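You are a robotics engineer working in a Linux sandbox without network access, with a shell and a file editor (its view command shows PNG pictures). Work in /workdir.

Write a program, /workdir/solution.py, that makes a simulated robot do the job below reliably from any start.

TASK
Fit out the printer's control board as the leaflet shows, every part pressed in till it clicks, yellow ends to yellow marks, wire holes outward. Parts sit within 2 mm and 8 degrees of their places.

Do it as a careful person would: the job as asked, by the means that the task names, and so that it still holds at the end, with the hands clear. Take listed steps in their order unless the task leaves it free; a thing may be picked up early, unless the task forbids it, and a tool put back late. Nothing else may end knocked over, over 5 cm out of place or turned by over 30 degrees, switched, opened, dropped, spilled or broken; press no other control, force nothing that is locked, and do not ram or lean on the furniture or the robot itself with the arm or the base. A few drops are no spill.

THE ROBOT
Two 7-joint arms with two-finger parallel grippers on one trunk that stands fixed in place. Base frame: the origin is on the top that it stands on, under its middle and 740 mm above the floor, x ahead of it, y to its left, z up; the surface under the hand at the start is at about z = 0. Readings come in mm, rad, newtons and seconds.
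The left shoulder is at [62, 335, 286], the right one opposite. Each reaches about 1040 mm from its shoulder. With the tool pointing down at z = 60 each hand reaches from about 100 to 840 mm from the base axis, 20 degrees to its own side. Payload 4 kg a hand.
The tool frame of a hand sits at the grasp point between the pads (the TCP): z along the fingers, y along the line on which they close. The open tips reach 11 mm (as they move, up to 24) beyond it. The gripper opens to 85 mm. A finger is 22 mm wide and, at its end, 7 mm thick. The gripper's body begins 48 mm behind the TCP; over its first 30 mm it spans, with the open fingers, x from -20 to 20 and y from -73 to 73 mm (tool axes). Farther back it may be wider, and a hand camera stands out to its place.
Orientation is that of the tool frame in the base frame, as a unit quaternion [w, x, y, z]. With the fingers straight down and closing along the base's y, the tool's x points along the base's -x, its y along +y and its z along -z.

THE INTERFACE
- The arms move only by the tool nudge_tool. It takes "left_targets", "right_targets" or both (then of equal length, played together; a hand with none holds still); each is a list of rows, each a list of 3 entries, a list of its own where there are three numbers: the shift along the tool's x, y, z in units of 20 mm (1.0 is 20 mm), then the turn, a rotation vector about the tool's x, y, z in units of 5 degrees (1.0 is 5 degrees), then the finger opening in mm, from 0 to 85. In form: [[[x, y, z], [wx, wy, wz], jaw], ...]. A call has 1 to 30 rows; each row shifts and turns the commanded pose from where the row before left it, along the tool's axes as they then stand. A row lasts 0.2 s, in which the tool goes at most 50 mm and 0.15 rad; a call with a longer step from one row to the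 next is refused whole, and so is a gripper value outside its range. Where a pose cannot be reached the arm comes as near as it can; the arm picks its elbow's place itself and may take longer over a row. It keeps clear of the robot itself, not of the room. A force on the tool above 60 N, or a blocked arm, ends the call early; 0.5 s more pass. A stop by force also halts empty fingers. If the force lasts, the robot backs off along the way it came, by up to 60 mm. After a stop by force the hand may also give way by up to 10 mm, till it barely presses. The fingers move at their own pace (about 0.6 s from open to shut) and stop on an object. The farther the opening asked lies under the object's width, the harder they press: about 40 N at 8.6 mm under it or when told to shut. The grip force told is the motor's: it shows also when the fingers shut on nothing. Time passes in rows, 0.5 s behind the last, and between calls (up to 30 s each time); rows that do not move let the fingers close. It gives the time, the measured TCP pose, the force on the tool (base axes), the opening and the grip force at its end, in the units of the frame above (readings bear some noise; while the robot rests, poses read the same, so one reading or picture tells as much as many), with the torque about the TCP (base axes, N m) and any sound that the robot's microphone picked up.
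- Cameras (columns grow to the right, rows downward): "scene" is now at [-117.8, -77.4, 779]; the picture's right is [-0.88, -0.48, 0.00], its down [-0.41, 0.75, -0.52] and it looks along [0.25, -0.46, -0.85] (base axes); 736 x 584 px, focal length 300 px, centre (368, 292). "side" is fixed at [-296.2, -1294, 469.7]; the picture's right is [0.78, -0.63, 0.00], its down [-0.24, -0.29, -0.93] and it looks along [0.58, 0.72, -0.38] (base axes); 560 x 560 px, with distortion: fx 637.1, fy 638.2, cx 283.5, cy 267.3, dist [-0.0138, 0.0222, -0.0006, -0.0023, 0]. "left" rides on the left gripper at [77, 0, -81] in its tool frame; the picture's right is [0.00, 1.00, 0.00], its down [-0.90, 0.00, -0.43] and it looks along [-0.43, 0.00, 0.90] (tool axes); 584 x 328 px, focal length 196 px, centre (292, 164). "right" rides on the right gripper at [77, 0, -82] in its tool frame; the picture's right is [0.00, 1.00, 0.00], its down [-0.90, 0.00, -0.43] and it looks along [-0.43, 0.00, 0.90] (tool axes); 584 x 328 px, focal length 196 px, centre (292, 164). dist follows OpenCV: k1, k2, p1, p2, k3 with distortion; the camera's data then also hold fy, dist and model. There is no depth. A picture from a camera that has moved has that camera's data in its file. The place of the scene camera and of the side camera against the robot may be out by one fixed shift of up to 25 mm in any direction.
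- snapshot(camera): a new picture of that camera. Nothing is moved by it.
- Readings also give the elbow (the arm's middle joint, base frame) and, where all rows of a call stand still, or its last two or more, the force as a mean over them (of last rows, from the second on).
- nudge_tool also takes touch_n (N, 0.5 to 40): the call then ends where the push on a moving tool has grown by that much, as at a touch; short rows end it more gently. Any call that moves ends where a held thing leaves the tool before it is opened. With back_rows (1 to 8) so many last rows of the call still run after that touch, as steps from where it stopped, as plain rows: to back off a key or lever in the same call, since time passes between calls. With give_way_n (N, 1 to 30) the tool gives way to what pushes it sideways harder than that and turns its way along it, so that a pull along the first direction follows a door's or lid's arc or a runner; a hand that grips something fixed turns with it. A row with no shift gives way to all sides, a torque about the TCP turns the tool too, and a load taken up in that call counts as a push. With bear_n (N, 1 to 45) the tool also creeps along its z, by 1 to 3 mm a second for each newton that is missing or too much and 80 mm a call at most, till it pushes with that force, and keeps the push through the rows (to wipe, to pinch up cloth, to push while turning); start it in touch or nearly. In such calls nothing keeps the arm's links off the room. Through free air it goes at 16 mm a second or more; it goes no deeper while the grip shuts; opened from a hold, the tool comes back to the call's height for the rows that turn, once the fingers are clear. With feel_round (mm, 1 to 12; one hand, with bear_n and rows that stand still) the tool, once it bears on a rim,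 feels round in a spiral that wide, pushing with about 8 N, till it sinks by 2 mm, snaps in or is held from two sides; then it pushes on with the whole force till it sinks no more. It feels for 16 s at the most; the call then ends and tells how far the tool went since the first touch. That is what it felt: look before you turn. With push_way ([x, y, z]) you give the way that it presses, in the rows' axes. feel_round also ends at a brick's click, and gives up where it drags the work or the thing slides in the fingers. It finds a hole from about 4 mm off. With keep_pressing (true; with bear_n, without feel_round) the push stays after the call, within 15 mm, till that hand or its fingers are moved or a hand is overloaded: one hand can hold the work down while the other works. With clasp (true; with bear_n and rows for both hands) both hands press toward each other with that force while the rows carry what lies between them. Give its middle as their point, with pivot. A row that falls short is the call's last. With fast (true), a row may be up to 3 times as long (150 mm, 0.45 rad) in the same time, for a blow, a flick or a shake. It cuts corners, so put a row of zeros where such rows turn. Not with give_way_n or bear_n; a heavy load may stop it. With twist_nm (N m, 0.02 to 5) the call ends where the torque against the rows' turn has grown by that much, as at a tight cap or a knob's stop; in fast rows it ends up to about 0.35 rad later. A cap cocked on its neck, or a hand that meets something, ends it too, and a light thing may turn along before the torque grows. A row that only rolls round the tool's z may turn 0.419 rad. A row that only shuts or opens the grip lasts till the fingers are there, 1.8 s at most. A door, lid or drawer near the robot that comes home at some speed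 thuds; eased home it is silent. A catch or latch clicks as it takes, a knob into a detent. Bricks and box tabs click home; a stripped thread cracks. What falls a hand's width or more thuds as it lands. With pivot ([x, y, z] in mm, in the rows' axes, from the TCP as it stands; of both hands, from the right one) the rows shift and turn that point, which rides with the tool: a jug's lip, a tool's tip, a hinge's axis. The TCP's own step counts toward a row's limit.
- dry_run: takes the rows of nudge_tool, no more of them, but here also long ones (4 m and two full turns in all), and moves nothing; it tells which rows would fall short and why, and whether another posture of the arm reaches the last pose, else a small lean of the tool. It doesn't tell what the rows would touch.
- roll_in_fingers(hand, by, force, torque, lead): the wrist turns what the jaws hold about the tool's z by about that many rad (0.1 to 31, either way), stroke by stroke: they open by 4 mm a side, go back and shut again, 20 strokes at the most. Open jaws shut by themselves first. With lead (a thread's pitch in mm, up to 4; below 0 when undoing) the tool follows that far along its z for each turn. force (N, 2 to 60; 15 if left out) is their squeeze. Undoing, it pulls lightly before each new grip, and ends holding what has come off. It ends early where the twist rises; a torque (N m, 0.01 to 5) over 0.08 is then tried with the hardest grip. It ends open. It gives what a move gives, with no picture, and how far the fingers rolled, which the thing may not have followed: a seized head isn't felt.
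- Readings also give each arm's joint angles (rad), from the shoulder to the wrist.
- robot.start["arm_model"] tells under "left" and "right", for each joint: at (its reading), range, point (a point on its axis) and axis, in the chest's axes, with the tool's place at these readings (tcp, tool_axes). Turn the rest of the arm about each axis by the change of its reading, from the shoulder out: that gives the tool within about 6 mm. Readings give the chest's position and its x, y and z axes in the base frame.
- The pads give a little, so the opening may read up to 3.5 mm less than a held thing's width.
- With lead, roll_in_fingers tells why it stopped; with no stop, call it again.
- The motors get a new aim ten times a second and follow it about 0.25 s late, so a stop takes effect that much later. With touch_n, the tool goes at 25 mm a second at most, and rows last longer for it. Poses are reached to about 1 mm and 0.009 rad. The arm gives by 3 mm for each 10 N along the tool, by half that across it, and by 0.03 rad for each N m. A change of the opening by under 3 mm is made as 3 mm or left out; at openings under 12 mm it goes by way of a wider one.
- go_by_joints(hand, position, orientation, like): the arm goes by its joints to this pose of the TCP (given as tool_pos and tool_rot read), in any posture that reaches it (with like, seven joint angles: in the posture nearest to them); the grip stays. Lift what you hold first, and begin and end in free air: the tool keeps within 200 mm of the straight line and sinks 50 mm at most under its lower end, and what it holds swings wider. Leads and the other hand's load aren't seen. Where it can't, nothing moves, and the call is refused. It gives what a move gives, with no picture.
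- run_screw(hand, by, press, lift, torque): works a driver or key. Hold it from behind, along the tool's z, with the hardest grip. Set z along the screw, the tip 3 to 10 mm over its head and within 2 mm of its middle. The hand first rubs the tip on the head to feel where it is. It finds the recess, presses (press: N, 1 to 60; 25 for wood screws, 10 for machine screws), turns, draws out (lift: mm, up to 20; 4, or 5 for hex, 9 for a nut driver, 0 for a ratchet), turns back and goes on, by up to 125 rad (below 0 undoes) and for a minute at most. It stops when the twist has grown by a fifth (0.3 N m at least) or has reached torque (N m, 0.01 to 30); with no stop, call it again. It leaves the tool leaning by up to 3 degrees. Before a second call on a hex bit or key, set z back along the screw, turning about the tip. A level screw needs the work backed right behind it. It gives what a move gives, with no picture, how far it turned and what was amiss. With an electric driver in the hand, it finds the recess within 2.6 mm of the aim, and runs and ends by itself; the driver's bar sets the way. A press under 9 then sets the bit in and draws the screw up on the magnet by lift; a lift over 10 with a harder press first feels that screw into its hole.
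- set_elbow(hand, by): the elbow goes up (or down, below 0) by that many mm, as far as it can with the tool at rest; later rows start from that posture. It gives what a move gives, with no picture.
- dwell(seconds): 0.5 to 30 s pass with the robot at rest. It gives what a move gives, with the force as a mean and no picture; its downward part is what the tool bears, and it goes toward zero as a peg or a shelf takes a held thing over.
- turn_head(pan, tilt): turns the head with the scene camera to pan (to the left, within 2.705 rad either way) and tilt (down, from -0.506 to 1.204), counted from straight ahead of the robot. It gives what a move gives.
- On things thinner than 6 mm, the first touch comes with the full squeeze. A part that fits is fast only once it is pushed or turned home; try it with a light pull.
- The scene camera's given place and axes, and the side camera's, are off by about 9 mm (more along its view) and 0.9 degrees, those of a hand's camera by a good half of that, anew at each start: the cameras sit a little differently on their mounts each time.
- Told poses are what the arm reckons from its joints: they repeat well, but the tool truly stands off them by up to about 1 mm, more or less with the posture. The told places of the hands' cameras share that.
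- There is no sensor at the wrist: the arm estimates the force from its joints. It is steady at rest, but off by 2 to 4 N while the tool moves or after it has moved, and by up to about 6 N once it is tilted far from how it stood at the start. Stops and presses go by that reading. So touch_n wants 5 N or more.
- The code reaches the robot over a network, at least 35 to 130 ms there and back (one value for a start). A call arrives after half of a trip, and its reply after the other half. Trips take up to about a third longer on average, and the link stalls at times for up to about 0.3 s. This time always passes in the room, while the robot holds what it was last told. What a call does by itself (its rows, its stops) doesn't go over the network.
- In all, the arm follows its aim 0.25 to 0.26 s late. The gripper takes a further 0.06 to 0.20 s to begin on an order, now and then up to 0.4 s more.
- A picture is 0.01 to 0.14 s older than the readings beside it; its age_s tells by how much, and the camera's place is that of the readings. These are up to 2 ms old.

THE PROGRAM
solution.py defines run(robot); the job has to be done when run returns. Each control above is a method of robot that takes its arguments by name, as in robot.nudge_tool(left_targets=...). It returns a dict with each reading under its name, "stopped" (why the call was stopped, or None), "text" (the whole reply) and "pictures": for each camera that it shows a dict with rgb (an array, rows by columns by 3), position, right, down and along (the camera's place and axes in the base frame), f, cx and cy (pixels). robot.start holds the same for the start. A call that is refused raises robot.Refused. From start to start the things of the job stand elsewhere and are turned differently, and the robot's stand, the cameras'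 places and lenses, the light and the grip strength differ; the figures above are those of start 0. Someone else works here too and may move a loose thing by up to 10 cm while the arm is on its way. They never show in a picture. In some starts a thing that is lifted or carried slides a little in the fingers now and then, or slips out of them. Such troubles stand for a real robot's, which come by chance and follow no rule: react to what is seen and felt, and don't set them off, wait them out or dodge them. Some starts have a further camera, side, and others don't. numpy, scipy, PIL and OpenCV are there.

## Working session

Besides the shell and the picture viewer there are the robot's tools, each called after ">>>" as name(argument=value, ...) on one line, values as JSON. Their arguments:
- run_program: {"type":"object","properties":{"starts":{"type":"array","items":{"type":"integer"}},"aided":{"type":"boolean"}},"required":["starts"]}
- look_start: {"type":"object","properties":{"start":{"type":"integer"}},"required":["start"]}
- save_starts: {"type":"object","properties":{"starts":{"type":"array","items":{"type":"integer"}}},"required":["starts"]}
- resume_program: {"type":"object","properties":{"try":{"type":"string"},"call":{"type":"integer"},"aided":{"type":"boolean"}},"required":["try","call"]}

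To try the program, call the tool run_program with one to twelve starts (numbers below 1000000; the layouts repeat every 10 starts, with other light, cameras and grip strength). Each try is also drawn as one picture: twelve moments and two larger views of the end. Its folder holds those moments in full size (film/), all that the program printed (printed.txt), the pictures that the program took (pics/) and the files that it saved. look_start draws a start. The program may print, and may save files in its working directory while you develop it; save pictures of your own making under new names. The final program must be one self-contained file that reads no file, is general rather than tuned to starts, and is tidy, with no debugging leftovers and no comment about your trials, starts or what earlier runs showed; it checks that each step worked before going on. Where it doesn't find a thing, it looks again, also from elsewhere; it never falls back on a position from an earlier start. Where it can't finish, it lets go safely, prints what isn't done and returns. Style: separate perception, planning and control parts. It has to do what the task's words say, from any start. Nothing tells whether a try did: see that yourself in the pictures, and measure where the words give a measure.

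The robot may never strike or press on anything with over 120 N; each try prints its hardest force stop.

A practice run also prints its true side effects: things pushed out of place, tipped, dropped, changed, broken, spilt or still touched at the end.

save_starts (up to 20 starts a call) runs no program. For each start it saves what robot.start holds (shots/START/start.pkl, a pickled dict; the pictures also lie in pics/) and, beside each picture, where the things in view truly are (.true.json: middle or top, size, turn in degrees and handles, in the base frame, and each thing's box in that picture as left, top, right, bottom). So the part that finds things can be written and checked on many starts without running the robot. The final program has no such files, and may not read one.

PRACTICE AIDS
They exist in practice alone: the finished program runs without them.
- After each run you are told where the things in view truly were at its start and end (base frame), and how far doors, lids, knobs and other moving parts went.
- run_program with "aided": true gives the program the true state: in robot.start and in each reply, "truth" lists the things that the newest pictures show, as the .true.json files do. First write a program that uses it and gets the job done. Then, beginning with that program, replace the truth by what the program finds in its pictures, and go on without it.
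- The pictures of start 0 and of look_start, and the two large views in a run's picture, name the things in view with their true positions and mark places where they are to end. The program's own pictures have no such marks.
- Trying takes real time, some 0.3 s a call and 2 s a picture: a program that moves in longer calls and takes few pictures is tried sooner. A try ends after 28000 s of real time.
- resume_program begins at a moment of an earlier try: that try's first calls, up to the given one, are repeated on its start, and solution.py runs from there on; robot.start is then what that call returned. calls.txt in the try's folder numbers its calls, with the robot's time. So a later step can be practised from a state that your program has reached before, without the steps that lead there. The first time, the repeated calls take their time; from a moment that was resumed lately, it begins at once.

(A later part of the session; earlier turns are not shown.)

```bash
cd /workdir && cat src/j_work.py
```

```text
# ======================================================================================
# Control: picking, laying down and pressing in
# ======================================================================================

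PROBE_FORCE, FEEL_FORCE, PRESS_FORCE = 15.0, 18.0, 34.0


class Handling:
    """Carries out one move of one part; here with a rough hold, after which the part has to be read anew."""

    def __init__(self, crew, scout, part, move):
        self.crew, self.scout, self.bench = crew, scout, crew.bench
        self.part, self.move, self.kind, self.handle = part, move, part.kind, move.grasp.handle
        self.arm = crew.arms[move.hand]
        self.picked_at = None

    def carry_out(self):
        try:
            self._reach()
            self._take()
            self._bring()
        except MISHAPS:
            if self.arm.load is not None:
                self._put_back()
            if self.part not in self.bench.parts:
                self.scout.lost_at += [self.picked_at[:3, 3], self.arm.tool[:3, 3]]
            raise

    def _go(self, tool):
        self.crew.go(self.arm.hand, tool)

    def _reach(self):
        """Brings the open fingers to just before the part."""
        if not self.scout.calibrate(self.arm.hand):
            raise Trouble(f'the {self.arm.hand} camera could not be brought over the board')
        self.crew.park(other_hand(self.arm.hand))
        self.arm.open_to(self.handle.width + 2 * self.move.opening)
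        self._go(hover_over(self.part.pose @ self.move.grasp.tool))

    def _get_round(self):
        tool = self.part.pose @ self.move.grasp.tool
        steps = ((3, 26), (2, 20), (1, 14), (0.5, 9), (0, 5), (0, 2), (0, 0))
        if self.arm.feel_along([shift(0, 0, up) @ tool @ shift(0, 0, -back) for up, back in steps], 11) > 3.5:
            self._let_go_where_it_lies('the fingers did not get round')

    def _take(self):
        self._get_round()
        self.arm.grip(0)
        if self.arm.gap < 3:
            self._let_go_where_it_lies('the fingers closed beside')
        self._lift(np.array([(*apply(inverse(self.arm.tool), self.part.centre), 18)]))

    def _lift(self, load):
        self.picked_at, holder = self.arm.tool, self.bench.holder_round(self.part)
        if holder is not None:
            self._pull_out(holder)
        self.bench.parts.remove(self.part)
        self.arm.load = load
        for way in way_up(self.part, replace(self.bench, holders=[]).clutter()):
            self.arm.line(shift(way) @ self.arm.tool, 10)

    def _pull_out(self, holder):
        """Draws the part's pins out of a holder, which is light and would come along if it were not held."""
        try:
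            with self.crew.holding_down(other_hand(self.arm.hand), holder, self.part.centre):
                self.arm.line(shift(0, 0, 14) @ self.arm.tool, 2)
        except NoWay:
            self._let_go_where_it_lies('the other hand found no way to the holder under')

    def _let_go_where_it_lies(self, why):
        self.arm.open_to(max(self.arm.gap, self.handle.width + 2 * self.move.opening))
        self.arm.draw_back(hover_over(self.arm.tool))
        self.part.forget()
        raise Trouble(f'{why} the {self.part.name}')

    def _bring(self):
        self._lay_down(self.move.end @ inverse(self.move.start) @ self.picked_at, 0.0)

    def _lay_down(self, tool, floor):
        """Lowers the hand to about this pose, till the part rests at the floor's height, and lets go."""
        self._go(shift(0, 0, 25) @ tool)
        self._lower(tool)
        self.part.pose = tool @ inverse(self.picked_at) @ self.part.pose
        self.bench.parts.append(self.part)
        self._release(self.move.opening)
        self.part.forget()

    def _lower(self, tool):
        self.arm.feel_along([shift(0, 0, z) @ tool for z in (17, 13, 10, 7, 4.5, 2.5, 1, 0, -0.5)], 10)

    def _put_back(self):
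        """Lays the part down where it was taken, or failing that right under the hand."""
        with contextlib.suppress(Trouble):
            self._lay_down(self.picked_at, self.part.hull[:, 2].min())
        with contextlib.suppress(Trouble):
            if self.arm.load is not None:
                self.arm.let_go()
        self.part.forget()

    def _release(self, opening, about=None):
        """Opens the fingers and draws them back; if a pose is given, from evenly round a part that stands there."""
        arm = self.arm
        arm.open_to(max(12.0, self.handle.width + 2 * opening))
        aside = 0 if about is None else apply(inverse(arm.tool) @ about, self.handle.middle)[1]
        if abs(aside) > 0.8:
            arm.line(arm.tool @ shift(0, np.clip(aside, -2.5, 2.5), 0))
        arm.draw_back(hover_over(arm.tool))


class FineHandling(Handling):
    """A move by one of the part's handles, in which its pose is kept track of: to a new rest, or into its seat."""

    held = first_sound = None

    def _look(self):
        return self.crew.look(self.arm.hand)

    def _tool_for(self, at, height=0.0):
        """The tool pose that has the held part so high over a pose."""
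        return shift(0, 0, height) @ at @ inverse(self.held)

    def _confirm(self, least):
        """Refines the lying part's pose from a new view."""
        reading = confirm(self.kind, self.part.pose, self._look(), self.bench.scenery(self.part))
        if reading.explained < least or not same_pose(self.kind, reading.pose, self.part.pose, 4, 10):
            return False
        self.part.pose = reading.pose
        return True

    def _take(self):
        arm, part = self.arm, self.part
        if not self._confirm(0.2):
            part.forget()
            raise Trouble(f'the {self.kind.name} no longer lies as it was seen')
        self._get_round()
        self._confirm(0.2)
        tool = part.pose @ self.move.grasp.tool
        if apart(arm.tool, tool)[0] > 0.7 and not arm.readings['stopped']:
            arm.line(tool, 2, touch_n=10)
        if self.bench.holder_round(part) is not None:
            arm.line(shift(0, 0, -6) @ arm.tool, 0.7, touch_n=7)
            arm.line(shift(0, 0, 0.5) @ arm.tool)
        self.held = self._squared(inverse(arm.tool) @ part.pose)
        arm.grip(self.handle.width)
        if not -3.6 < arm.gap - self.handle.width < 1.8:
            self._let_go_where_it_lies('the fingers did not close rightly on')
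        self._lift(placed(self.kind.balls(), self.held))

    def _squared(self, held):
        """The part's pose in the tool once the pads have closed on its handle."""
        middle, axis = apply(held, self.handle.middle), held[:3, self.handle.axis]
        square = pose(Rotation.align_vectors([np.sign(axis[1]) * EY], [axis])[0].as_matrix())
        return shift(middle * (1, 0, 1)) @ square @ shift(-middle) @ held

    def _read_hold(self):
        """Looks how the part sits in the fingers; tells whether it was seen there."""
        reading = read_in_hand(self.kind, self.handle, self.held, self._look())
        if reading.explained > GOOD_READING:
            self.held, self.arm.load = reading.pose, placed(self.kind.balls(), reading.pose)
        return reading.explained > GOOD_READING

    def _bring(self):
        if self.move.seat:
            self._insert()
        else:
            self._lay_down(self._tool_for(self.move.end), 0.0)

    def _lay_down(self, tool, floor):
        self._go(shift(0, 0, 25) @ tool)
        if not self.kind.pale:
            self._read_hold()
        self._lower(shift(0, 0, max(floor - apply(tool @ self.held, self.kind.hull)[:, 2].min(), -0.8)) @ tool)
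        flat = resting(self.kind, self.arm.tool @ self.held, [0.0], 15)
        self.part.pose = self.arm.tool @ self.held if flat is None else flat
        self.bench.parts.append(self.part)
        self._release(self.move.opening)
        if flat is None or not self.part.sure or not self._confirm(GOOD_READING):
            self.part.forget()

    def _insert(self):
        arm = self.arm
        self._check_hold()
        self.first_sound = len(arm.sounds)
        goal = self._aim()
        free = arm.force
        self._press_home(goal, min(len(self.part.failures), 2))
        if not self._clicked():
            arm.ease(free)
        if not self._clicked():
            arm.draw_back(shift(0, 0, 32) @ arm.tool)
            raise Trouble(f'the {self.kind.name} did not click in')
        clutter, arm.load = self.bench.clutter(), None
        self.part.pose, self.part.seat, self.part.checked = self.move.end, self.move.seat, False
        self.bench.parts.append(self.part)
        arm.ease(free)
        self._release(release_opening(arm.tool, self.handle.width, clutter), goal)

    def _check_hold(self):
        """Shows the held part to the camera against plain ground, and makes sure that it can still be seated so."""
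        arm, middle = self.arm, apply(self.held, self.kind.middle)
        poses = (tool for ground in self.bench.backdrops(self.kind) for tool in itertools.islice(
            showing_poses(self.crew.motion(arm.hand), arm.camera.mount, self._tool_for(self.move.end, 60), middle, ground), 0, 8, 4))
        for tool in poses:
            with contextlib.suppress(NoWay):
                self._go(tool)
                if self._read_hold():
                    break
        if not has_room(self._tool_for(self.move.end), self.handle.width, self.bench.clutter(), -1.0):
            raise Trouble(f'the {self.kind.name} has slid too far in the fingers')

    def _aim(self):
        """Brings the part to just over its seat, as the camera shows the board; gives the seat's pose."""
        arm, travel, board = self.arm, self.kind.travel, self.bench.board
        in_board, goal = inverse(board) @ self.move.end, self.move.end
        self._go(self._tool_for(goal, travel + 24))
        for heights in ((19, 14, 10, 7), (5,)):
            view = self._look()
            view = without(view, Solids.of(self.kind.shape, view.tool @ self.held).corners(), 4)
            goal = locate_board(self.bench.board_shape(), board, view, np.array(self.move.seat.place)) @ in_board
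            arm.feel_along([self._tool_for(goal, travel + z) for z in heights], 11)
        for z in (3.2, 1.5):
            if not arm.readings['stopped']:
                arm.line(self._tool_for(goal, travel + z), touch_n=11)
        return goal

    def _offset(self, goal):
        """How far the part is beside its seat, and how far its pins are in."""
        x, y, z = (inverse(goal) @ self.arm.tool @ self.held)[:3, 3]
        return np.hypot(x, y), self.kind.travel - z

    def _clicked(self):
        sounds = ''.join(self.arm.sounds[self.first_sound:])
        return sounds.rfind('snap') > sounds.rfind('pop')

    def _press_home(self, goal, attempt):
        """Presses lightly, feels for the holes if the pins stand on the rim, and presses hard only once they are in."""
        arm, travel = self.arm, self.kind.travel
        if self._clicked() or self._offset(goal)[1] < -3.5:
            return
        arm.press(PROBE_FORCE, 4)
        aside, depth = self._offset(goal)
        if not self._clicked() and aside < 3 and -2.5 < depth < 1.7:
            arm.press(FEEL_FORCE, 3, feel_round=2 + 0.5 * attempt)
        for force in (PRESS_FORCE, PRESS_FORCE + 3 * attempt):
            aside, depth = self._offset(goal)
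            pins_in = aside < (3.2 if depth > 4 else 1.9 + 0.5 * attempt) and 1.3 - 0.4 * attempt < depth < travel + 4
            if pins_in and not self._clicked():
                arm.press(force, max(travel - depth, 1))


# ======================================================================================
# The job
# ======================================================================================

class Job:
    """Fills the board's seats in the leaflet's order."""

    PATIENCE = 24

    def __init__(self, robot):
        self.bench = Bench(stepped_block(OPEN_ZONE[1] + 5, -2000, 2000))
        self.crew = Crew(robot, self.bench)
        self.scout = Scout(self.crew, self.bench, robot.start['pictures']['scene'])
        self.spent = dict.fromkeys(leaflet_seats(), 0)

    def work(self):
        self.scout.survey()
        shoulder = self.crew.arms[self.scout.main].chain.shoulder
        order = sorted(self.spent, key=lambda seat: (seat.step, abs(apply(self.bench.board, seat.place)[1] - shoulder[1])))
        self.spent = dict.fromkeys(order, 0)
        while seat := self._next_seat():
            self.spent[seat] += 1
            try:
                self._next_move(seat)
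            except MISHAPS as trouble:
                print(f'{seat.label}: {trouble}')
                self.crew.parked.clear()
                self.spent[seat] += self.PATIENCE // 2 if isinstance(trouble, NotFound) else 2

    def _next_seat(self):
        """The first open seat, once the finished steps have been looked over; all of them if a part was heard to pop out."""
        popped, self.crew.sounds[:] = 'pop' in ''.join(self.crew.sounds), []
        for part in self.bench.seated():
            part.checked &= not popped
        while True:
            seat = next((seat for seat, spent in self.spent.items() if spent < self.PATIENCE and not self.bench.is_filled(seat)), None)
            due = [part for part in self.bench.seated() if not part.checked and (popped or not seat or part.seat.step != seat.step)]
            if not due:
                return seat
            self.scout.check_seats([part for part in due if part.seat.step == due[0].seat.step])

    def _planner(self, planner, part, *more):
        motions = {hand: self.crew.motion(hand, True) for hand in HANDS}
        costs = {hand: np.inf if hand in self.scout.blind else 1.2 * (hand != self.scout.main) + (not arm.camera.calibrated)
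                 for hand, arm in self.crew.arms.items()}
        return planner(self.bench, motions, costs, part, *more)

    def _next_move(self, seat):
        part, goal = self.scout.find(seat.kind), self.bench.board @ seat.pose
        if part.kind and same_pose(seat.kind, part.pose, goal, 1.2, 5):
            part.pose, part.seat, part.checked = goal, seat, False
            return
        part, move = self._choose_move(part, seat)
        try:
            (Handling if move.rough else FineHandling)(self.crew, self.scout, part, move).carry_out()
        except MISHAPS:
            part.failures.append(move)
            raise

    def _choose_move(self, part, seat):
        """The part's next move; if it offers no hold, that of a neighbour that may be in its way."""
        def gap(other):
            return other.solids().clearance(np.r_[part.centre, 0], 999)[()]
        neighbours = sorted((other for other in self.bench.loose() if other is not part and gap(other) < 110), key=gap)
        move = self._own_move(part, seat, False)
        for other in neighbours[:3]:
            if not move and not other.checked and other in self.bench.parts:
                self.scout.inspect(other)
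        move = move or part in self.bench.parts and self._own_move(part, seat, True)
        if move:
            return part, move
        for other in neighbours:
            if other.kind and other.checked and other in self.bench.parts:
                move = self._planner(MovePlanner, other, next(own for own in self.spent if own.kind is other.kind)).move_aside()
                if move:
                    return other, move
        part.forget()
        part.failures.append(None)
        raise Trouble(f'no grasp was found for the {seat.kind.name}')

    def _own_move(self, part, seat, or_rough):
        """A move by a handle; a rough one first where the part is hard to read or to take where it lies."""
        def fine():
            return self._planner(MovePlanner, part, seat).next_move() if part.kind is seat.kind else None

        def rough():
            return None if part.long else self._planner(ShiftPlanner, part).next_move()
        failed_here = sum(move is not None and apart(move.start, part.pose)[0] < 20 for move in part.failures)
        cramped = self.bench.clutter(part).clearance(np.r_[part.centre, 0])[()] < 25
        if not part.kind or failed_here % 3 == 2 or (cramped and not part.sure and not failed_here):
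            return rough() or fine()
        return fine() or (rough() if or_rough else None)

    def finish(self):
        """Takes both hands clear and tells what is left undone."""
        self.crew.parked.clear()
        for hand, arm in self.crew.arms.items():
            with contextlib.suppress(*MISHAPS):
                if arm.load is not None:
                    arm.let_go()
                self.crew.park(hand)
        undone = [f'{seat.label} ({seat.kind.name})' for seat in self.spent if not self.bench.is_filled(seat)]
        print('Not fitted: ' + ', '.join(undone) if undone else 'All parts are fitted.')


def run(robot):
    job = Job(robot)
    try:
        job.work()
    except MISHAPS as trouble:
        print(f'Stopped: {trouble}')
    finally:
        job.finish()
```

```bash
cd /workdir && cat src/g_moves.py
```

```text
# ======================================================================================
# Planning: moves that take a part from where it lies to its seat
# ======================================================================================

PICK_OPENING, NARROW_OPENING, RELEASE_OPENING = 6.0, 2.5, 2.5
EXTRA_MOVE = 3.0
YAWS = np.array([turn(EZ, a) for a in range(0, 360, 15)])


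@dataclass(eq=False)
class Part:
    """A part on the bench. Till it is read from near by it has no kind: it is the blob seen from `distance`.

    It is `checked` once it has been looked at for its own sake where it is now, and `sure` if that left no doubt.
    """
    pose: np.ndarray = None
    size: np.ndarray = None
    likeness: dict = None
    distance: float = np.inf
    kind: Kind = None
    seat: Seat = None
    checked: bool = False
    sure: bool = False
    failures: list = field(default_factory=list)

    def take(self, blob):
        self.pose, self.size, self.kind, self.distance = blob.pose, blob.size, None, blob.distance
        self.likeness = {kind: blob.likeness(kind) for kind in KINDS}
        return self

    def forget(self):
        """Keeps only that something lies here."""
        if self.kind:
            (x, y), size, angle = cv2.minAreaRect(self.hull[:, :2].astype(np.float32))
            z = 9 if self.centre[2] < BOARD_HEIGHT else self.centre[2]
            self.pose, self.size = shift(x, y, z) @ turn(EZ, angle + 90 * (size[0] > size[1])), np.sort(size)
            self.likeness = {kind: float(kind is self.kind) for kind in KINDS}
        self.kind, self.seat, self.distance, self.checked, self.sure = None, None, np.inf, False, False

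    @property
    def name(self):
        return self.kind.name if self.kind else 'unread part'

    @property
    def hull(self):
        if self.kind:
            return apply(self.pose, self.kind.hull)
        return apply(self.pose, np.where(CORNER_BITS, np.r_[self.size / 2, 3], np.r_[-self.size / 2, -9]))

    @property
    def bulk(self):
        """Points spread through the part's body; of an unread part through its lowest layer."""
        low, high = self.kind.body.outline[[0, -1]] if self.kind else (np.r_[-self.size / 2.5, -9], np.r_[self.size / 2.5, -3])
        return apply(self.pose, low + (high - low) * np.array(list(itertools.product(np.arange(0.1, 1, 0.2), repeat=3))))

    @property
    def centre(self):
        return apply(self.pose, self.kind.middle) if self.kind else self.pose[:3, 3]

    @property
    def long(self):
        return self.kind is BRIDGE if self.kind else self.size[1] > LONGEST_SMALL_PART

    def fills_place_of(self, other):
        """Whether another entry can only be this part once more."""
        if self.long and other.long:
            return np.linalg.norm(self.centre - other.centre) < 90
        return not other.long and self.solids().clearance(np.r_[other.centre, 0] - [(0, 0, 0, 0), (0, 0, 5, 0)]).min() < 0

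    def solids(self):
        if self.kind is None:
            half = self.size / 2 + 3
            return Solids.block((*-half, -9), (*half, 31 if self.long else 15), self.pose)
        if self.seat or self.long:
            return Solids.of(self.kind.body, self.pose)
        return Solids.block(self.kind.shape.outline[0] - 0.7, self.kind.shape.outline[-1] + 0.7, self.pose)


@dataclass
class Bench:
    """All that is known of the bench: tall furniture, the board, the holders, the parts and bare spots."""
    furniture: Solids
    board: np.ndarray = None
    holders: list = field(default_factory=list)
    parts: list = field(default_factory=list)
    spots: np.ndarray = None

    def loose(self):
        return [part for part in self.parts if not part.seat]

    def seated(self):
        return [part for part in self.parts if part.seat]

    def is_filled(self, seat):
        return any(part.seat is seat for part in self.parts)

    def clutter(self, without=None):
        groups = [part.solids() for part in self.parts if part is not without] + [Solids.of(HOLDER, at) for at in self.holders]
        if self.board is not None:
            groups += [Solids.of(PLATE, self.board), Solids.of(BOARD, self.board)]
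        return Solids(item for solids in groups for item in solids.items)

    def board_shape(self, without=None):
        return board_with(tuple(part.seat for part in self.seated() if part is not without))

    def backdrops(self, kind):
        """Grounds to show a held part against, as (points, what to keep off): the pink holders for a pale part, else bare top."""
        top = np.c_[self.spots, np.zeros(len(self.spots))], self.clutter() + self.furniture
        if not kind.pale or not self.holders:
            return [top]
        points = np.vstack([apply(at, [(0, y, HOLDER.high[0, 2]) for y in (-30, 0, 30)]) for at in self.holders])
        return [(points, replace(self, holders=[]).clutter()), top]

    def holder_round(self, part):
        """The holder in whose slots a part sticks, if any."""
        points = np.c_[part.hull, np.zeros(len(part.hull))]
        return next((at for at in self.holders if part.kind and Solids.of(HOLDER, at).clearance(points).min() < -2.5), None)

    def beside_board(self, point, distance):
        return bool(Solids.of(PLATE, self.board).clearance(np.r_[point[:2], 2, 0], 999)[()] < distance)

    def scenery(self, part):
        """What has to be drawn behind a part that lies on the board or close to it."""
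        return [(PLATE, self.board), (self.board_shape(part), self.board)] * self.beside_board(part.centre, 30)


@dataclass
class Move:
    """One pick and place: the part goes from `start` to `end`, into the seat if one is given."""
    hand: str
    grasp: Grasp
    start: np.ndarray
    end: np.ndarray
    cost: float
    seat: Seat = None
    opening: float = PICK_OPENING
    rough: bool = False


def bench_top(at):
    """The top near a pose. The finger tips may come closer to it than to other things."""
    return Solids.block((-160, -160, -30), (160, 160, -1.1), shift(at[0, 3], at[1, 3], 0))


def hover_over(tools):
    return shift(0, 0, 4) @ tools @ shift(0, 0, -32)


def way_up(part, clutter):
    """Shifts, one after the other, that lift a lying part without catching it under something."""
    points = np.vstack([part.hull, part.solids().corners().reshape(-1, 3)]) if part.long else part.hull
    near = clutter.near(part.centre, np.linalg.norm(points - part.centre, axis=1).max() + 45)

    def depth(aside):
        way = np.vstack([np.linspace((0, 0, 0), aside, 12), aside + np.arange(1, 35)[:, None] * EZ])
        return np.maximum(0.6 - near.clearance(np.c_[points, np.zeros(len(points))] + np.c_[way, np.zeros(len(way))][:, None]).min(1), 0).sum()
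    sides = [np.zeros(3)] + [turn(EZ, a)[:3, 0] * mm + (0, 0, 1.5) for mm in (5, 10, 16) for a in range(0, 360, 45)]
    aside = min(sides, key=lambda side: depth(side) + 0.3 * np.linalg.norm(side))
    return [aside] * bool(aside.any()) + [45 * EZ]


def steadying_poses(motion, holder, point):
    """Tool poses in which shut fingers hold a holder down, as near to a point of it as the other arm allows."""
    leans = np.array([(a, lean, b) for a in range(0, 360, 30) for lean in (15, 35, 55) for b in range(0, 360, 90)])
    turns = np.array([turn(EZ, a) @ turn(EY, lean) @ tool_pointing(b, 0) for a, lean, b in leans])
    tips = placed(finger_balls(0), turns)
    turns[:, :3, 3] = -tips[np.arange(len(tips)), tips[..., 2].argmin(1), :3]
    rated = []
    for spot in apply(holder, [(x, y, HOLDER.high[0, 2]) for x in (-22, 22) for y in range(-66, 67, 22)]):
        tools = shift(spot) @ turns
        gaps = ball_gaps(placed(motion.hand, tools), motion.other)
        costs = np.linalg.norm(spot - point) / 15 + leans[:, 1] / 25 + np.maximum(50 - gaps, 0) / 6
        fits = (gaps > 20) & (motion.hand_room(shift(0, 0, 25) @ tools, low=True) > 15) & (motion.chain.wrist_slack(tools) > 15)
        rated += zip(costs[fits], tools[fits])
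    rated = [(cost + motion.awkwardness(tool, 15), tool) for cost, tool in sorted(rated, key=lambda way: way[0])[:300]]
    return [tool for cost, tool in sorted(rated, key=lambda way: way[0]) if np.isfinite(cost)]


def has_room(tool, gap, clutter, margin=0.0):
    """Whether the hand fits at a pose, and on its way back from there."""
    tools = np.array([blend(tool, hover_over(tool), share) for share in (0, 0.2, 0.4)])
    return bool(clutter.clearance(placed(hand_balls(gap), tools)).min() > margin)


def release_opening(tool, width, clutter):
    """How far each finger may open in a seat."""
    return next((opening for opening in (6.0, 5.0, 4.0) if has_room(tool, width + 2 * opening, clutter, 1.8)), RELEASE_OPENING)


def body_balls(gap):
    balls = hand_balls(gap)
    return balls[balls[:, 3] > 0]


def clears_top(tool, gap):
    balls = placed(body_balls(gap), tool)
    return (balls[:, 2] - balls[:, 3]).min() > 3


def both_ways(found):
    return [grasp for one in found for grasp in (one, one.flipped())]


@functools.lru_cache(maxsize=None)
def turnovers(kind, first, second):
    """Grasps that take a part from one of its rests to another, on the open bench."""
    rests = kind.steady_rests[first], kind.steady_rests[second]
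    found = grasps(kind, [(rest, bench_top(rest), PICK_OPENING) for rest in rests])
    return [g for g in both_ways(found) if all(clears_top(rest @ g.tool, g.handle.width + 12) for rest in rests)]


class Planner:
    """Judges holds on one part, and spots for it."""

    def __init__(self, bench, motions, hand_costs, part):
        self.bench, self.motions, self.hand_costs = bench, motions, hand_costs
        self.part, self.kind, self.clutter = part, part.kind, bench.clutter(without=part)
        self.holder = bench.holder_round(part)
        self.posts = np.vstack([HEAD_POST] + [motion.chain.column for motion in motions.values()])

    def strain(self, hand, tools, gap, least=7.0):
        """For tool poses, a cost that grows as the hand gets cramped; infinite where it doesn't fit."""
        motion, out = self.motions[hand], np.full(len(tools), np.inf)
        slack = np.minimum(motion.chain.wrist_slack(tools), motion.chain.wrist_slack(hover_over(tools)))
        keep = np.flatnonzero(slack > 0)
        if len(keep):
            body = body_balls(gap)
            balls = np.concatenate([placed(body, tools[keep]), placed(body[body[:, 3] > 10], hover_over(tools[keep]))], 1)
            low = np.minimum(self.clutter.clearance(balls, 12).min(1), (balls[..., 2] - balls[..., 3]).min(1))
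            tall = np.minimum(self.bench.furniture.clearance(balls).min(1), ball_gaps(balls, motion.other))
            tall = np.minimum(tall, ball_gaps(balls, motion.chain.column))
            cost = sum(np.maximum(1 - room / ample, 0) ** 2 for room, ample in ((low, 8), (tall, 35), (slack[keep], 30)))
            out[keep] = np.where((low > 1.5) & (tall > least), 2 * cost, np.inf)
        return out

    def effort(self, hand, tool):
        """A cost for the arm's posture at a grasp and over it; infinite where it has none."""
        there = self.motions[hand].awkwardness(tool)
        return there if np.isinf(there) else (there + self.motions[hand].awkwardness(hover_over(tool))) / 3

    def _own_cost(self, hand, grasp):
        """A grasp's cost, raised where one like it has failed on this part."""
        like = [move for move in self.part.failures if move and move.hand == hand and apart(move.grasp.tool, grasp.tool)[1] < 14]
        return grasp.cost + self.hand_costs[hand] + 1.5 * len(like) + (0 if self.holder is None else self._pull_cost(hand, grasp))

    def _pull_cost(self, hand, grasp):
        """To pull a part out of a holder takes a deep grip, and a hand that leaves the other one room on the holder."""
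        inward = unit((self.holder[:3, 3] - self.part.centre) * (1, 1, 0))
        bulk = apply(self.part.pose @ grasp.tool, [(0, 0, -150), CAMERA_MOUNT[:3, 3]]) - self.part.centre
        thin = grasp.handle.high[2] - grasp.handle.low[2] < 5
        return (bulk @ inward).max() / 15 + 8 * thin + 6 * (inward @ self.motions[hand].chain.shoulder > 0) + 4

    def _spots(self):
        """Bare points with room round them, from the board outward."""
        spots = np.c_[self.bench.spots, np.zeros((len(self.bench.spots), 2))]
        room = (self.clutter + self.bench.furniture).clearance(spots + (0, 0, 8, 0), 150)
        spots = spots[(room > (30 if self.part.long else 40)) & (ball_gaps(spots[:, None], self.posts) > 55), :3]
        return spots[np.argsort(np.linalg.norm(spots - self.bench.board[:3, 3], axis=1))]

    def _places(self, hand, grasp, rest, balls):
        """Poses on the open bench at which a hand can let go of the part, and their costs. `rest` is one over the origin."""
        spots = self._spots[self.motions[hand].chain.in_range(self._spots)]
        if not len(spots):
            return np.zeros((0, 4, 4)), np.zeros(0)
        poses = np.concatenate([shift(spot) @ YAWS @ rest for spot in spots[np.unique(np.geomspace(1, len(spots), 36).astype(int) - 1)]])
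        balls = placed(balls, poses)
        room = np.minimum((self.clutter + self.bench.furniture).clearance(balls).min(1), ball_gaps(balls, self.posts) - 10)
        cost = np.where(room > 14, np.linalg.norm(poses[:, :2, 3] - self.bench.board[:2, 3], axis=1) / 500, np.inf)
        cost += self.strain(hand, poses @ grasp.tool, grasp.handle.width + 2 * PICK_OPENING)
        return poses[np.isfinite(cost)], cost[np.isfinite(cost)]


class ShiftPlanner(Planner):
    """Finds a rough hold on a small part that offers no clean grasp, or is hard to read, and an open spot to take it to."""

    HOLDS = np.array(list(itertools.product(range(-70, 71, 10), (-12, 0, 12), (-10, -5, 0, 5, 10), (1.5, 4, 8))))
    TOOLS = np.array([tool_pointing(0, lean) @ turn(EX, roll) @ shift(across, 0, deep) for lean, roll, across, deep in HOLDS])
    COSTS = (HOLDS[:, 0] / 50) ** 2 + np.abs(HOLDS[:, 1]) / 8 + np.abs(HOLDS[:, 2]) / 20

    def _holds(self, opening, least):
        """Rated (cost, hand, grasp) with the fingers round the part, closing in any level direction."""
        part, rated, bulk = self.part, [], self.part.bulk
        middle = bulk.mean(0)
        near = self.clutter.near(middle, 120)
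        for yaw in YAWS:
            extent = (part.hull - middle) @ yaw[:3, 1]
            width = np.ptp(extent)
            tools = shift(middle) @ yaw @ shift(0, extent.min() + width / 2, 0) @ self.TOOLS @ shift(0, 0, -tip_reach(0.7 * width))
            tips = np.vstack([finger_balls(0.7 * width), finger_balls(width + 2 * opening)])
            tools[:, 2, 3] += np.maximum(0.8 - placed(tips, tools)[..., 2].min(1), 0)
            between = (bulk - tools[:, None, :3, 3]) @ tools[:, :3, :3]
            covered = ((np.abs(between[..., 0]) < PAD_WIDTH / 2) & (between[..., 2] < tip_reach(0.7 * width))).mean(1)
            costs = np.where(covered > 0.13, self.COSTS + width / 10 + 4 * (1 - covered) ** 2, np.inf)
            keep = np.flatnonzero(np.isfinite(costs))
            if len(keep):
                balls = np.concatenate([placed(finger_balls(gap), tools[keep]) for gap in (width + 2 * opening, 0.85 * width)]
                                       + [placed(finger_balls(width + 2 * opening), hover_over(tools[keep]) @ shift(0, 0, 20))], 1)
                costs[keep] += margin_cost(near.clearance(balls, 4).min(1))
            for hand in HANDS:
                total = costs.copy()
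                total[np.isfinite(costs)] += self.strain(hand, tools[np.isfinite(costs)], width + 2 * opening, least)
                found = [Grasp(Handle(1, (0, 0, 0), (0, width, 0)), inverse(part.pose) @ tools[i], total[i])
                         for i in np.argsort(total)[:16:3] if np.isfinite(total[i])]
                rated += [(self._own_cost(hand, grasp), hand, grasp) for grasp in found]
        return sorted(rated, key=lambda hold: hold[0])

    def next_move(self):
        part, best = self.part, None
        rest = shift(-part.centre[0], -part.centre[1], -part.hull[:, 2].min()) @ part.pose
        for opening, least in ((PICK_OPENING, 7), (NARROW_OPENING, 7), (NARROW_OPENING, 1)):
            for cost, hand, grasp in self._holds(opening, least):
                if best and cost > best.cost - 1.5:
                    break
                cost += self.effort(hand, part.pose @ grasp.tool)
                if np.isinf(cost):
                    continue
                lifted = shift(0, 0, max(0, 1 - placed(finger_balls(0.7 * grasp.handle.width), rest @ grasp.tool)[:, 2].min())) @ rest
                poses, costs = self._places(hand, grasp, lifted, np.array([(*apply(inverse(part.pose), part.centre), 18)]))
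                for i in np.argsort(costs)[:6]:
                    total = cost + costs[i] + self.effort(hand, poses[i] @ grasp.tool)
                    if total < (best.cost if best else np.inf):
                        best = Move(hand, grasp, part.pose, poses[i], total, None, opening, True)
            if best:
                break
        return best


class MovePlanner(Planner):
    """Finds the next move of a part that has been read: into its seat, or to a spot where it can be taken better."""

    def __init__(self, bench, motions, hand_costs, part, seat):
        super().__init__(bench, motions, hand_costs, part)
        self.seat, self.goals = seat, [bench.board @ seat.pose @ turn(EZ, a) for a in (0, 180)[:1 + self.kind.reversible]]

    def _rate(self, hand, found, at, opening):
        tools = np.array([at @ grasp.tool for grasp in found]).reshape(-1, 4, 4)
        widths = np.array([grasp.handle.width for grasp in found])
        costs = np.zeros(len(found))
        for width in set(widths):
            costs[widths == width] = self.strain(hand, tools[widths == width], width + 2 * opening)
        return costs

    def _options(self, found, ends, hands=HANDS, count=5):
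        """The best few (cost, hand, grasp) that fit at all the ends (pose, opening)."""
        rated = []
        for hand in hands:
            costs = np.array([self._own_cost(hand, grasp) for grasp in found]) + sum(self._rate(hand, found, *end) for end in ends)
            rated += [(cost, hand, grasp) for cost, grasp in zip(costs, found) if np.isfinite(cost)]
        rated.sort(key=lambda option: option[0])
        best = []
        for cost, hand, grasp in rated:
            if len(best) == count and cost > best[-1][0] - 0.3:
                break
            cost += sum(self.effort(hand, at @ grasp.tool) for at, _ in ends)
            if np.isfinite(cost):
                best = sorted(best + [(cost, hand, grasp)], key=lambda option: option[0])[:count]
        return best

    def _here(self, opening):
        return self.part.pose, self.clutter + bench_top(self.part.pose), opening

    def _direct(self, opening):
        moves = []
        for goal in self.goals:
            found = both_ways(grasps(self.kind, [self._here(opening), (goal, self.clutter, RELEASE_OPENING)], seating=True))
            for cost, hand, grasp in self._options(found, [(self.part.pose, opening), (goal, RELEASE_OPENING)], count=1):
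                moves.append(Move(hand, grasp, self.part.pose, goal, cost, self.seat, opening))
        return min(moves, key=lambda move: move.cost, default=None)

    def _onward(self):
        """For each steady rest the best ways on from it: (cost to the end, hand, grasp)."""
        rests = self.kind.steady_rests
        ways = [[] for _ in rests]
        for rest, out in zip(rests, ways):
            for goal in self.goals:
                found = grasps(self.kind, [(rest, bench_top(rest), PICK_OPENING), (goal, self.clutter, RELEASE_OPENING)], seating=True)
                found = [g for g in both_ways(found) if clears_top(rest @ g.tool, g.handle.width + 12)]
                for hand in HANDS:
                    out += self._options(found, [(goal, RELEASE_OPENING)], [hand], 3)
        finish = [min(out, key=lambda way: way[0], default=None) for out in ways]
        for first, second in itertools.product(range(len(rests)), repeat=2):
            if finish[second]:
                cost, hand, _ = finish[second]
                ways[first] += [(cost + EXTRA_MOVE + g.cost, hand, g) for g in turnovers(self.kind, first, second)[:3]]
        return [sorted(out, key=lambda way: way[0])[:7] for out in ways]

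    def _set_down(self, hand, grasp, rest, ways):
        """The best (cost, pose) for laying the part down so that one of the ways on can follow."""
        poses, cost = self._places(hand, grasp, rest, self.kind.balls())
        if not len(poses):
            return None
        best = None
        for onward, next_hand, next_grasp in ways:
            if best and onward + cost.min() > best[0] - 0.2:
                break
            total = cost + onward + sum(self.strain(next_hand, turned @ next_grasp.tool, next_grasp.handle.width + 12) / 2
                                        for turned in (poses @ shift(-3, -3, 0), poses @ shift(3, 3, 0)))
            for i in np.argsort(total)[:10]:
                least = best[0] - 0.1 if best else np.inf
                if total[i] < least:
                    total[i] += self.effort(hand, poses[i] @ grasp.tool) + self.effort(next_hand, poses[i] @ next_grasp.tool)
                if total[i] < least:
                    best = total[i], poses[i]
        return best

    def _staged(self, opening, to_beat):
        firsts, best = [], None
        for rest, ways in zip(self.kind.steady_rests, self._onward):
            if ways and EXTRA_MOVE + ways[0][0] < to_beat:
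                found = both_ways(grasps(self.kind, [self._here(opening), (rest, bench_top(rest), PICK_OPENING)]))
                found = [g for g in found if clears_top(rest @ g.tool, g.handle.width + 12)]
                for hand in HANDS:
                    firsts += [(EXTRA_MOVE + cost, hand, grasp, rest, ways)
                               for cost, _, grasp in self._options(found, [(self.part.pose, opening)], [hand], 2)]
        for cost, hand, grasp, rest, ways in sorted(firsts, key=lambda first: first[0] + first[4][0][0]):
            if cost + ways[0][0] > (best.cost - 0.6 if best else to_beat):
                break
            place = self._set_down(hand, grasp, rest, ways)
            if place and cost + place[0] < (best.cost if best else to_beat):
                best = Move(hand, grasp, self.part.pose, place[1], cost + place[0], None, opening)
        return best

    def move_aside(self):
        """A move that takes the part out of another's way."""
        return self._staged(PICK_OPENING, np.inf) or self._staged(NARROW_OPENING, np.inf)

    def next_move(self):
        """A part that doesn't lie flat on the bench is laid down there first, where its pose can be read finely."""
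        flat = resting(self.kind, self.part.pose, [0.0, HOLDER.high[0, 2]], 2) is not None
        for opening in (PICK_OPENING, NARROW_OPENING):
            direct = self._direct(opening)
            if direct and not flat:
                direct.cost += 2 * EXTRA_MOVE
            if direct and direct.cost < EXTRA_MOVE + 1:
                return direct
            move = self._staged(opening, direct.cost if direct else np.inf) or direct
            if move:
                return move
        return None
```

```bash
cd /workdir && cat src/h_control.py && cat src/a_base.py
```

```text
# ======================================================================================
# Control: moving an arm
# ======================================================================================

class Trouble(Exception):
    """A step did not go as planned."""


class NoWay(Trouble):
    """An arm did not get to a pose."""


class NotFound(Trouble):
    """A part was looked for in vain."""


class Slipped(Trouble):
    """A held part left the fingers, or toppled between them."""


MISHAPS = (Trouble, ValueError, cv2.error)
STEADYING_FORCE = 38.0


class Arm:
    """One arm: its readings, its camera and its plain moves.

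    Rows count from the commanded pose, round which the measured one scatters; `aim` is the estimate of it.
    """

    def __init__(self, robot, readings, sounds, hand):
        self.robot, self.readings, self.sounds, self.hand = robot, readings, sounds, hand
        self.chain = Chain(robot.start['arm_model'][hand], np.array(readings['chest position']))
        self.aim, self.jaw = self.tool, min(85.0, self.gap)
        self.load = self.held_gap = None
        self.camera = HandCamera(hand)

    def _reading(self, name):
        return np.array(self.readings[f'{self.hand}_{name}'], float)

    @property
    def tool(self):
        w, x, y, z = self._reading('tool_rot')
        return pose(Rotation.from_quat([x, y, z, w]).as_matrix(), self._reading('tool_pos'))

    @property
    def joints(self):
        return self._reading('joint angles')

    @property
    def gap(self):
        return float(self._reading('finger_gap'))

    @property
    def force(self):
        return self._reading('wrist_force')

    def balls(self):
        """The whole arm as balls."""
        hand = hand_balls(self.gap)
        links = self.chain.link_balls(self.chain.forward(self.joints)[0])[0]
        return np.vstack([self.chain.column, links, placed(hand[hand[:, 3] > 7], self.tool)])

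    def _call(self, control, **arguments):
        try:
            reply = getattr(self.robot, control)(**arguments)
        except self.robot.Refused as refusal:
            raise NoWay(f'{control} was refused: {refusal}') from None
        self.readings.update(reply)
        self.aim = self.tool
        self.sounds.append(str(reply.get('heard') or ''))
        if self.load is not None and self.gap < min(self.held_gap - 1.8, self.jaw + 2.5):
            load, self.load = self.load, None
            self.grip(0)
            self.load = load if self.gap > 3 else None
            raise Slipped(f'the {self.hand} hand lost ' + ('its part' if self.load is None else 'its hold'))
        return reply

    def _targets(self, steps):
        """Steps are poses, each relative to the one before."""
        return {f'{self.hand}_targets': [[(v[:3] / 20).tolist(), (np.degrees(v[3:]) / 5).tolist(), float(self.jaw)]
                                         for v in map(untwist, steps)]}

    def can_follow(self, tools):
        try:
            return 'short' not in self.robot.dry_run(**self._targets([inverse(a) @ b for a, b in zip([self.aim, *tools], tools)]))['text']
        except self.robot.Refused:
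            return False

    def run_rows(self, steps, **options):
        aim = functools.reduce(np.matmul, steps, self.aim)
        reply = self._call('nudge_tool', **self._targets(steps), **options)
        if not reply['stopped'] and 'bear_n' not in options and max(apart(aim, self.tool)) < 1.6:
            self.aim = blend(aim, self.tool, 0.4)
        return reply

    def follow(self, tools, **options):
        """Goes through the poses, one row each."""
        for i in range(0, len(tools), 30):
            part = [self.aim, *tools[i:i + 30]]
            reply = self.run_rows([inverse(a) @ b for a, b in zip(part, part[1:])], **options)
            if reply['stopped']:
                break
        return reply

    def line(self, goal, step=45.0, **options):
        return self.follow(straight(self.tool, goal, step), **options)

    def feel_along(self, tools, force):
        """Goes through the poses up to a touch, which counts once it is felt twice. Gives the way that is left."""
        stopped = self.follow(tools, touch_n=force)['stopped']
        if stopped and apart(self.tool, tools[-1])[0] > 1.5:
            nearest = np.argmin([apart(self.tool, tool)[0] for tool in tools])
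            self.line(blend(self.tool, tools[0], min(1, 2 / (apart(self.tool, tools[0])[0] + 0.1))))
            self.follow(tools[nearest:], touch_n=force)
        return apart(self.tool, tools[-1])[0]

    def swing(self, postures):
        """Goes through the postures by the joints, in steps short enough to be taken straight."""
        for goal in postures:
            for q in self.chain.split(self.joints, goal):
                reply = self._go_by_joints(q)
                if reply['stopped'] or np.abs(self.joints - q).max() > 0.45 or apart(self.tool, self.chain.forward(q)[2][0])[0] > 25:
                    raise Trouble(f'the {self.hand} arm did not get to its posture: {reply["stopped"]}')

    def _go_by_joints(self, q):
        """Where the robot refuses this, the tool is led along the same way row by row."""
        tools = self.chain.forward(np.linspace(self.joints, q, 9)[1:])[2]
        x, y, z, w = Rotation.from_matrix(tools[-1, :3, :3]).as_quat().tolist()
        try:
            return self._call('go_by_joints', hand=self.hand, position=tools[-1, :3, 3].tolist(),
                              orientation=[w, x, y, z], like=q.tolist())
        except NoWay:
            return self.follow(through([self.tool, *tools]))

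    def open_to(self, gap):
        self.jaw, self.load = float(np.clip(gap, 0, 85)), None
        for _ in range(2):
            if abs(self.gap - self.jaw) > 1.5:
                self.run_rows([np.eye(4)] * 2)

    def grip(self, width):
        self.jaw = max(0.0, width - 10.0)
        self.run_rows([np.eye(4)] * 3)
        self.held_gap = self.gap

    def press(self, force, travel, **options):
        """Pushes down over about so many mm; the push is slanted against the way that the arm gives."""
        way = -unit(travel * EZ + self.chain.give(self.joints) @ EZ * max(force - self.force[2], 0))
        return self.run_rows([np.eye(4)] * 4, bear_n=force, push_way=(way @ self.tool[:3, :3]).tolist(), **options)

    def ease(self, free):
        """Takes back the push that a press has left. `free` is the force that is read in free air."""
        for _ in range(3):
            if np.linalg.norm(self.force - free) > 6:
                self.line(shift(0.85 * self.chain.give(self.joints) @ (self.force - free)) @ self.tool, 10)

    def draw_back(self, goal):
        """Goes slowly to a pose out of touch, also where the commanded pose lay off the measured one."""
        for _ in range(3):
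            if apart(self.tool, goal)[0] > 3:
                self.line(goal, 8)

    def let_go(self):
        """Lowers what the hand holds till it touches down, and leaves it there."""
        self.line(shift(0, 0, 12 - self.tool[2, 3]) @ self.tool, 6, touch_n=9)
        self.open_to(self.gap + 2 * PICK_OPENING)
        self.draw_back(hover_over(self.tool))

    def look(self, robot_balls):
        picture = self.robot.snapshot(camera=self.hand)['pictures'][self.hand]
        return self.camera.view(picture, self.tool, self.gap, robot_balls)


def other_hand(hand):
    return HANDS[hand == HANDS[0]]


class Crew:
    """Both arms. One works while the other waits out on its own side."""

    def __init__(self, robot, bench):
        readings = dict(robot.start)
        self.bench, self.sounds = bench, []
        self.arms = {hand: Arm(robot, readings, self.sounds, hand) for hand in HANDS}
        self.parked = set()

    def motion(self, hand, foreseen=False):
        """The planner for one arm; if `foreseen`, with the other arm taken to be out of the way."""
        arm, other = self.arms[hand], self.arms[other_hand(hand)]
        balls = other.chain.column if foreseen and other.hand not in self.parked else other.balls()
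        return Motion(arm.chain, self.bench.furniture, self.bench.clutter(), np.vstack([balls, HEAD_POST]), arm.gap, arm.load)

    def look(self, hand):
        return self.arms[hand].look(np.vstack([self.arms[hand].chain.column, self.arms[other_hand(hand)].balls(), HEAD_POST]))

    def go(self, hand, goal):
        self.park(other_hand(hand))
        self.parked.discard(hand)
        if self.arms[hand].load is None or not self._carry(hand, goal):
            self._travel(hand, goal)

    def park(self, hand):
        if hand in self.parked:
            return
        arm = self.arms[hand]
        side = np.sign(arm.chain.shoulder[1])
        poses = [shift(170, side * 740, 380) @ tool_pointing(azimuth, 0) for azimuth in range(0, 360, 90)]
        motion = self.motion(hand)
        for goal in sorted(poses, key=lambda at: apart(at, arm.tool)[1] / 90 + motion.awkwardness(at))[:3]:
            with contextlib.suppress(NoWay):
                self._travel(hand, goal)
                break
        self.parked.add(hand)

    @contextlib.contextmanager
    def holding_down(self, hand, holder, point):
        """While this lasts, one hand presses a holder on the bench. The other one stays where it is."""
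        arm = self.arms[hand]
        arm.open_to(0)
        self.parked.discard(hand)
        try:
            for tool in steadying_poses(self.motion(hand), holder, point)[:20:4]:
                with contextlib.suppress(NoWay):
                    self._travel(hand, shift(0, 0, 25) @ tool)
                    break
            else:
                raise NoWay(f'the {hand} hand could not be brought over the holder')
            arm.line(shift(0, 0, 1) @ tool, 4, touch_n=10)
            arm.press(STEADYING_FORCE, 4, keep_pressing=True)
            try:
                yield
            finally:
                arm.draw_back(shift(0, 0, 25) @ tool)
        finally:
            self.park(hand)

    def _carry(self, hand, goal):
        """Takes a held part to the goal by a low way, if there is one from whose end the arm can go on down."""
        arm = self.arms[hand]
        for tools in Carriage(self.motion(hand), self.bench.board).ways(arm.tool, arm.joints, goal):
            if arm.can_follow(tools + [shift(0, 0, -30) @ goal]):
                return not arm.follow(through([arm.tool, *tools]))['stopped'] and max(apart(arm.tool, goal)) < 3
        return False

    def _travel(self, hand, goal):
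        arm, trouble = self.arms[hand], None
        for _ in range(3):
            motion = self.motion(hand)
            legs = motion.plan(arm.tool, arm.joints, goal)
            if legs is None:
                if motion.way_out(arm.tool, arm.joints) or arm.tool[2, 3] > 300:
                    break
                arm.line(shift(0, 0, 40) @ arm.tool, 8, touch_n=10)
                continue
            try:
                for how, way in legs:
                    if how == 'swing':
                        arm.swing(way)
                    elif max(apart(arm.tool, way)) > 0.5 and arm.line(way)['stopped']:
                        raise Trouble(f'the {hand} arm was stopped: {arm.readings["stopped"]}')
            except Slipped:
                raise
            except Trouble as stop:
                trouble = stop
            if max(apart(arm.tool, goal)) < 3:
                return
        raise NoWay(f'the {hand} hand found no way to {goal[:3, 3].round()}' + (f' ({trouble})' if trouble else ''))
"""Fits out the printer's control board: drivers, fuses, relay, radio, terminal blocks, fan bridge.

Parts of the program, in order: geometry, shapes of the things, perception, planning, control.
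Lengths are in mm. A pose is a 4x4 matrix; a part's own z points up when it sits on the board.
"""
import contextlib
import functools
import itertools
from dataclasses import dataclass, field, replace

import cv2
import numpy as np
from scipy import ndimage
from scipy.linalg import block_diag
from scipy.optimize import least_squares
from scipy.spatial import ConvexHull
from scipy.spatial.transform import Rotation

# ======================================================================================
# Geometry
# ======================================================================================

EX, EY, EZ = np.eye(3)


def pose(rot=None, pos=(0, 0, 0)):
    out = np.eye(4)
    if rot is not None:
        out[:3, :3] = rot
    out[:3, 3] = pos
    return out


def shift(x, y=None, z=None):
    return pose(pos=x if y is None else (x, y, z))


def turn(axis, degrees):
    return pose(Rotation.from_rotvec(np.asarray(axis, float) * np.radians(degrees)).as_matrix())


def inverse(t):
    return pose(t[:3, :3].T, -t[:3, :3].T @ t[:3, 3])


def apply(t, points):
    return np.asarray(points) @ t[:3, :3].T + t[:3, 3]


def twist(v):
    """The pose of a small motion: a shift, then a rotation vector."""
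    return pose(Rotation.from_rotvec(v[3:]).as_matrix(), v[:3])


def untwist(t):
    return np.r_[t[:3, 3], Rotation.from_matrix(t[:3, :3]).as_rotvec()]


def apart(a, b):
    """Distance in mm and angle in degrees between two poses."""
    v = untwist(inverse(a) @ b)
    return np.linalg.norm(v[:3]), np.degrees(np.linalg.norm(v[3:]))


def blend(a, b, share):
    rot = Rotation.from_matrix(a[:3, :3].T @ b[:3, :3]).as_rotvec()
    return pose(a[:3, :3] @ Rotation.from_rotvec(rot * share).as_matrix(),
                a[:3, 3] + share * (b[:3, 3] - a[:3, 3]))


def straight(a, b, step=45.0):
    """Poses along the straight way from a to b, `step` mm or its like in turn apart."""
    mm, degrees = apart(a, b)
    count = int(max(mm, degrees * 5.6) / step) + 1
    return [blend(a, b, (i + 1) / count) for i in range(count)]


def through(poses, step=45.0):
    """The same along the straight ways from each pose to the next."""
    return [at for a, b in zip(poses, poses[1:]) for at in straight(a, b, step)]


def way_along(points):
    """How far each point lies from the first, along the line through them."""
    return np.r_[0, np.linalg.norm(np.diff(points, axis=0), axis=1).cumsum()]


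def unit(v):
    return v / np.linalg.norm(v)


def tool_pointing(azimuth, lean):
    """Tool with its camera on the side `azimuth`; lean > 0 tips the wrist toward the camera."""
    return turn(EZ, azimuth) @ turn(EY, lean) @ turn(EX, 180)
```

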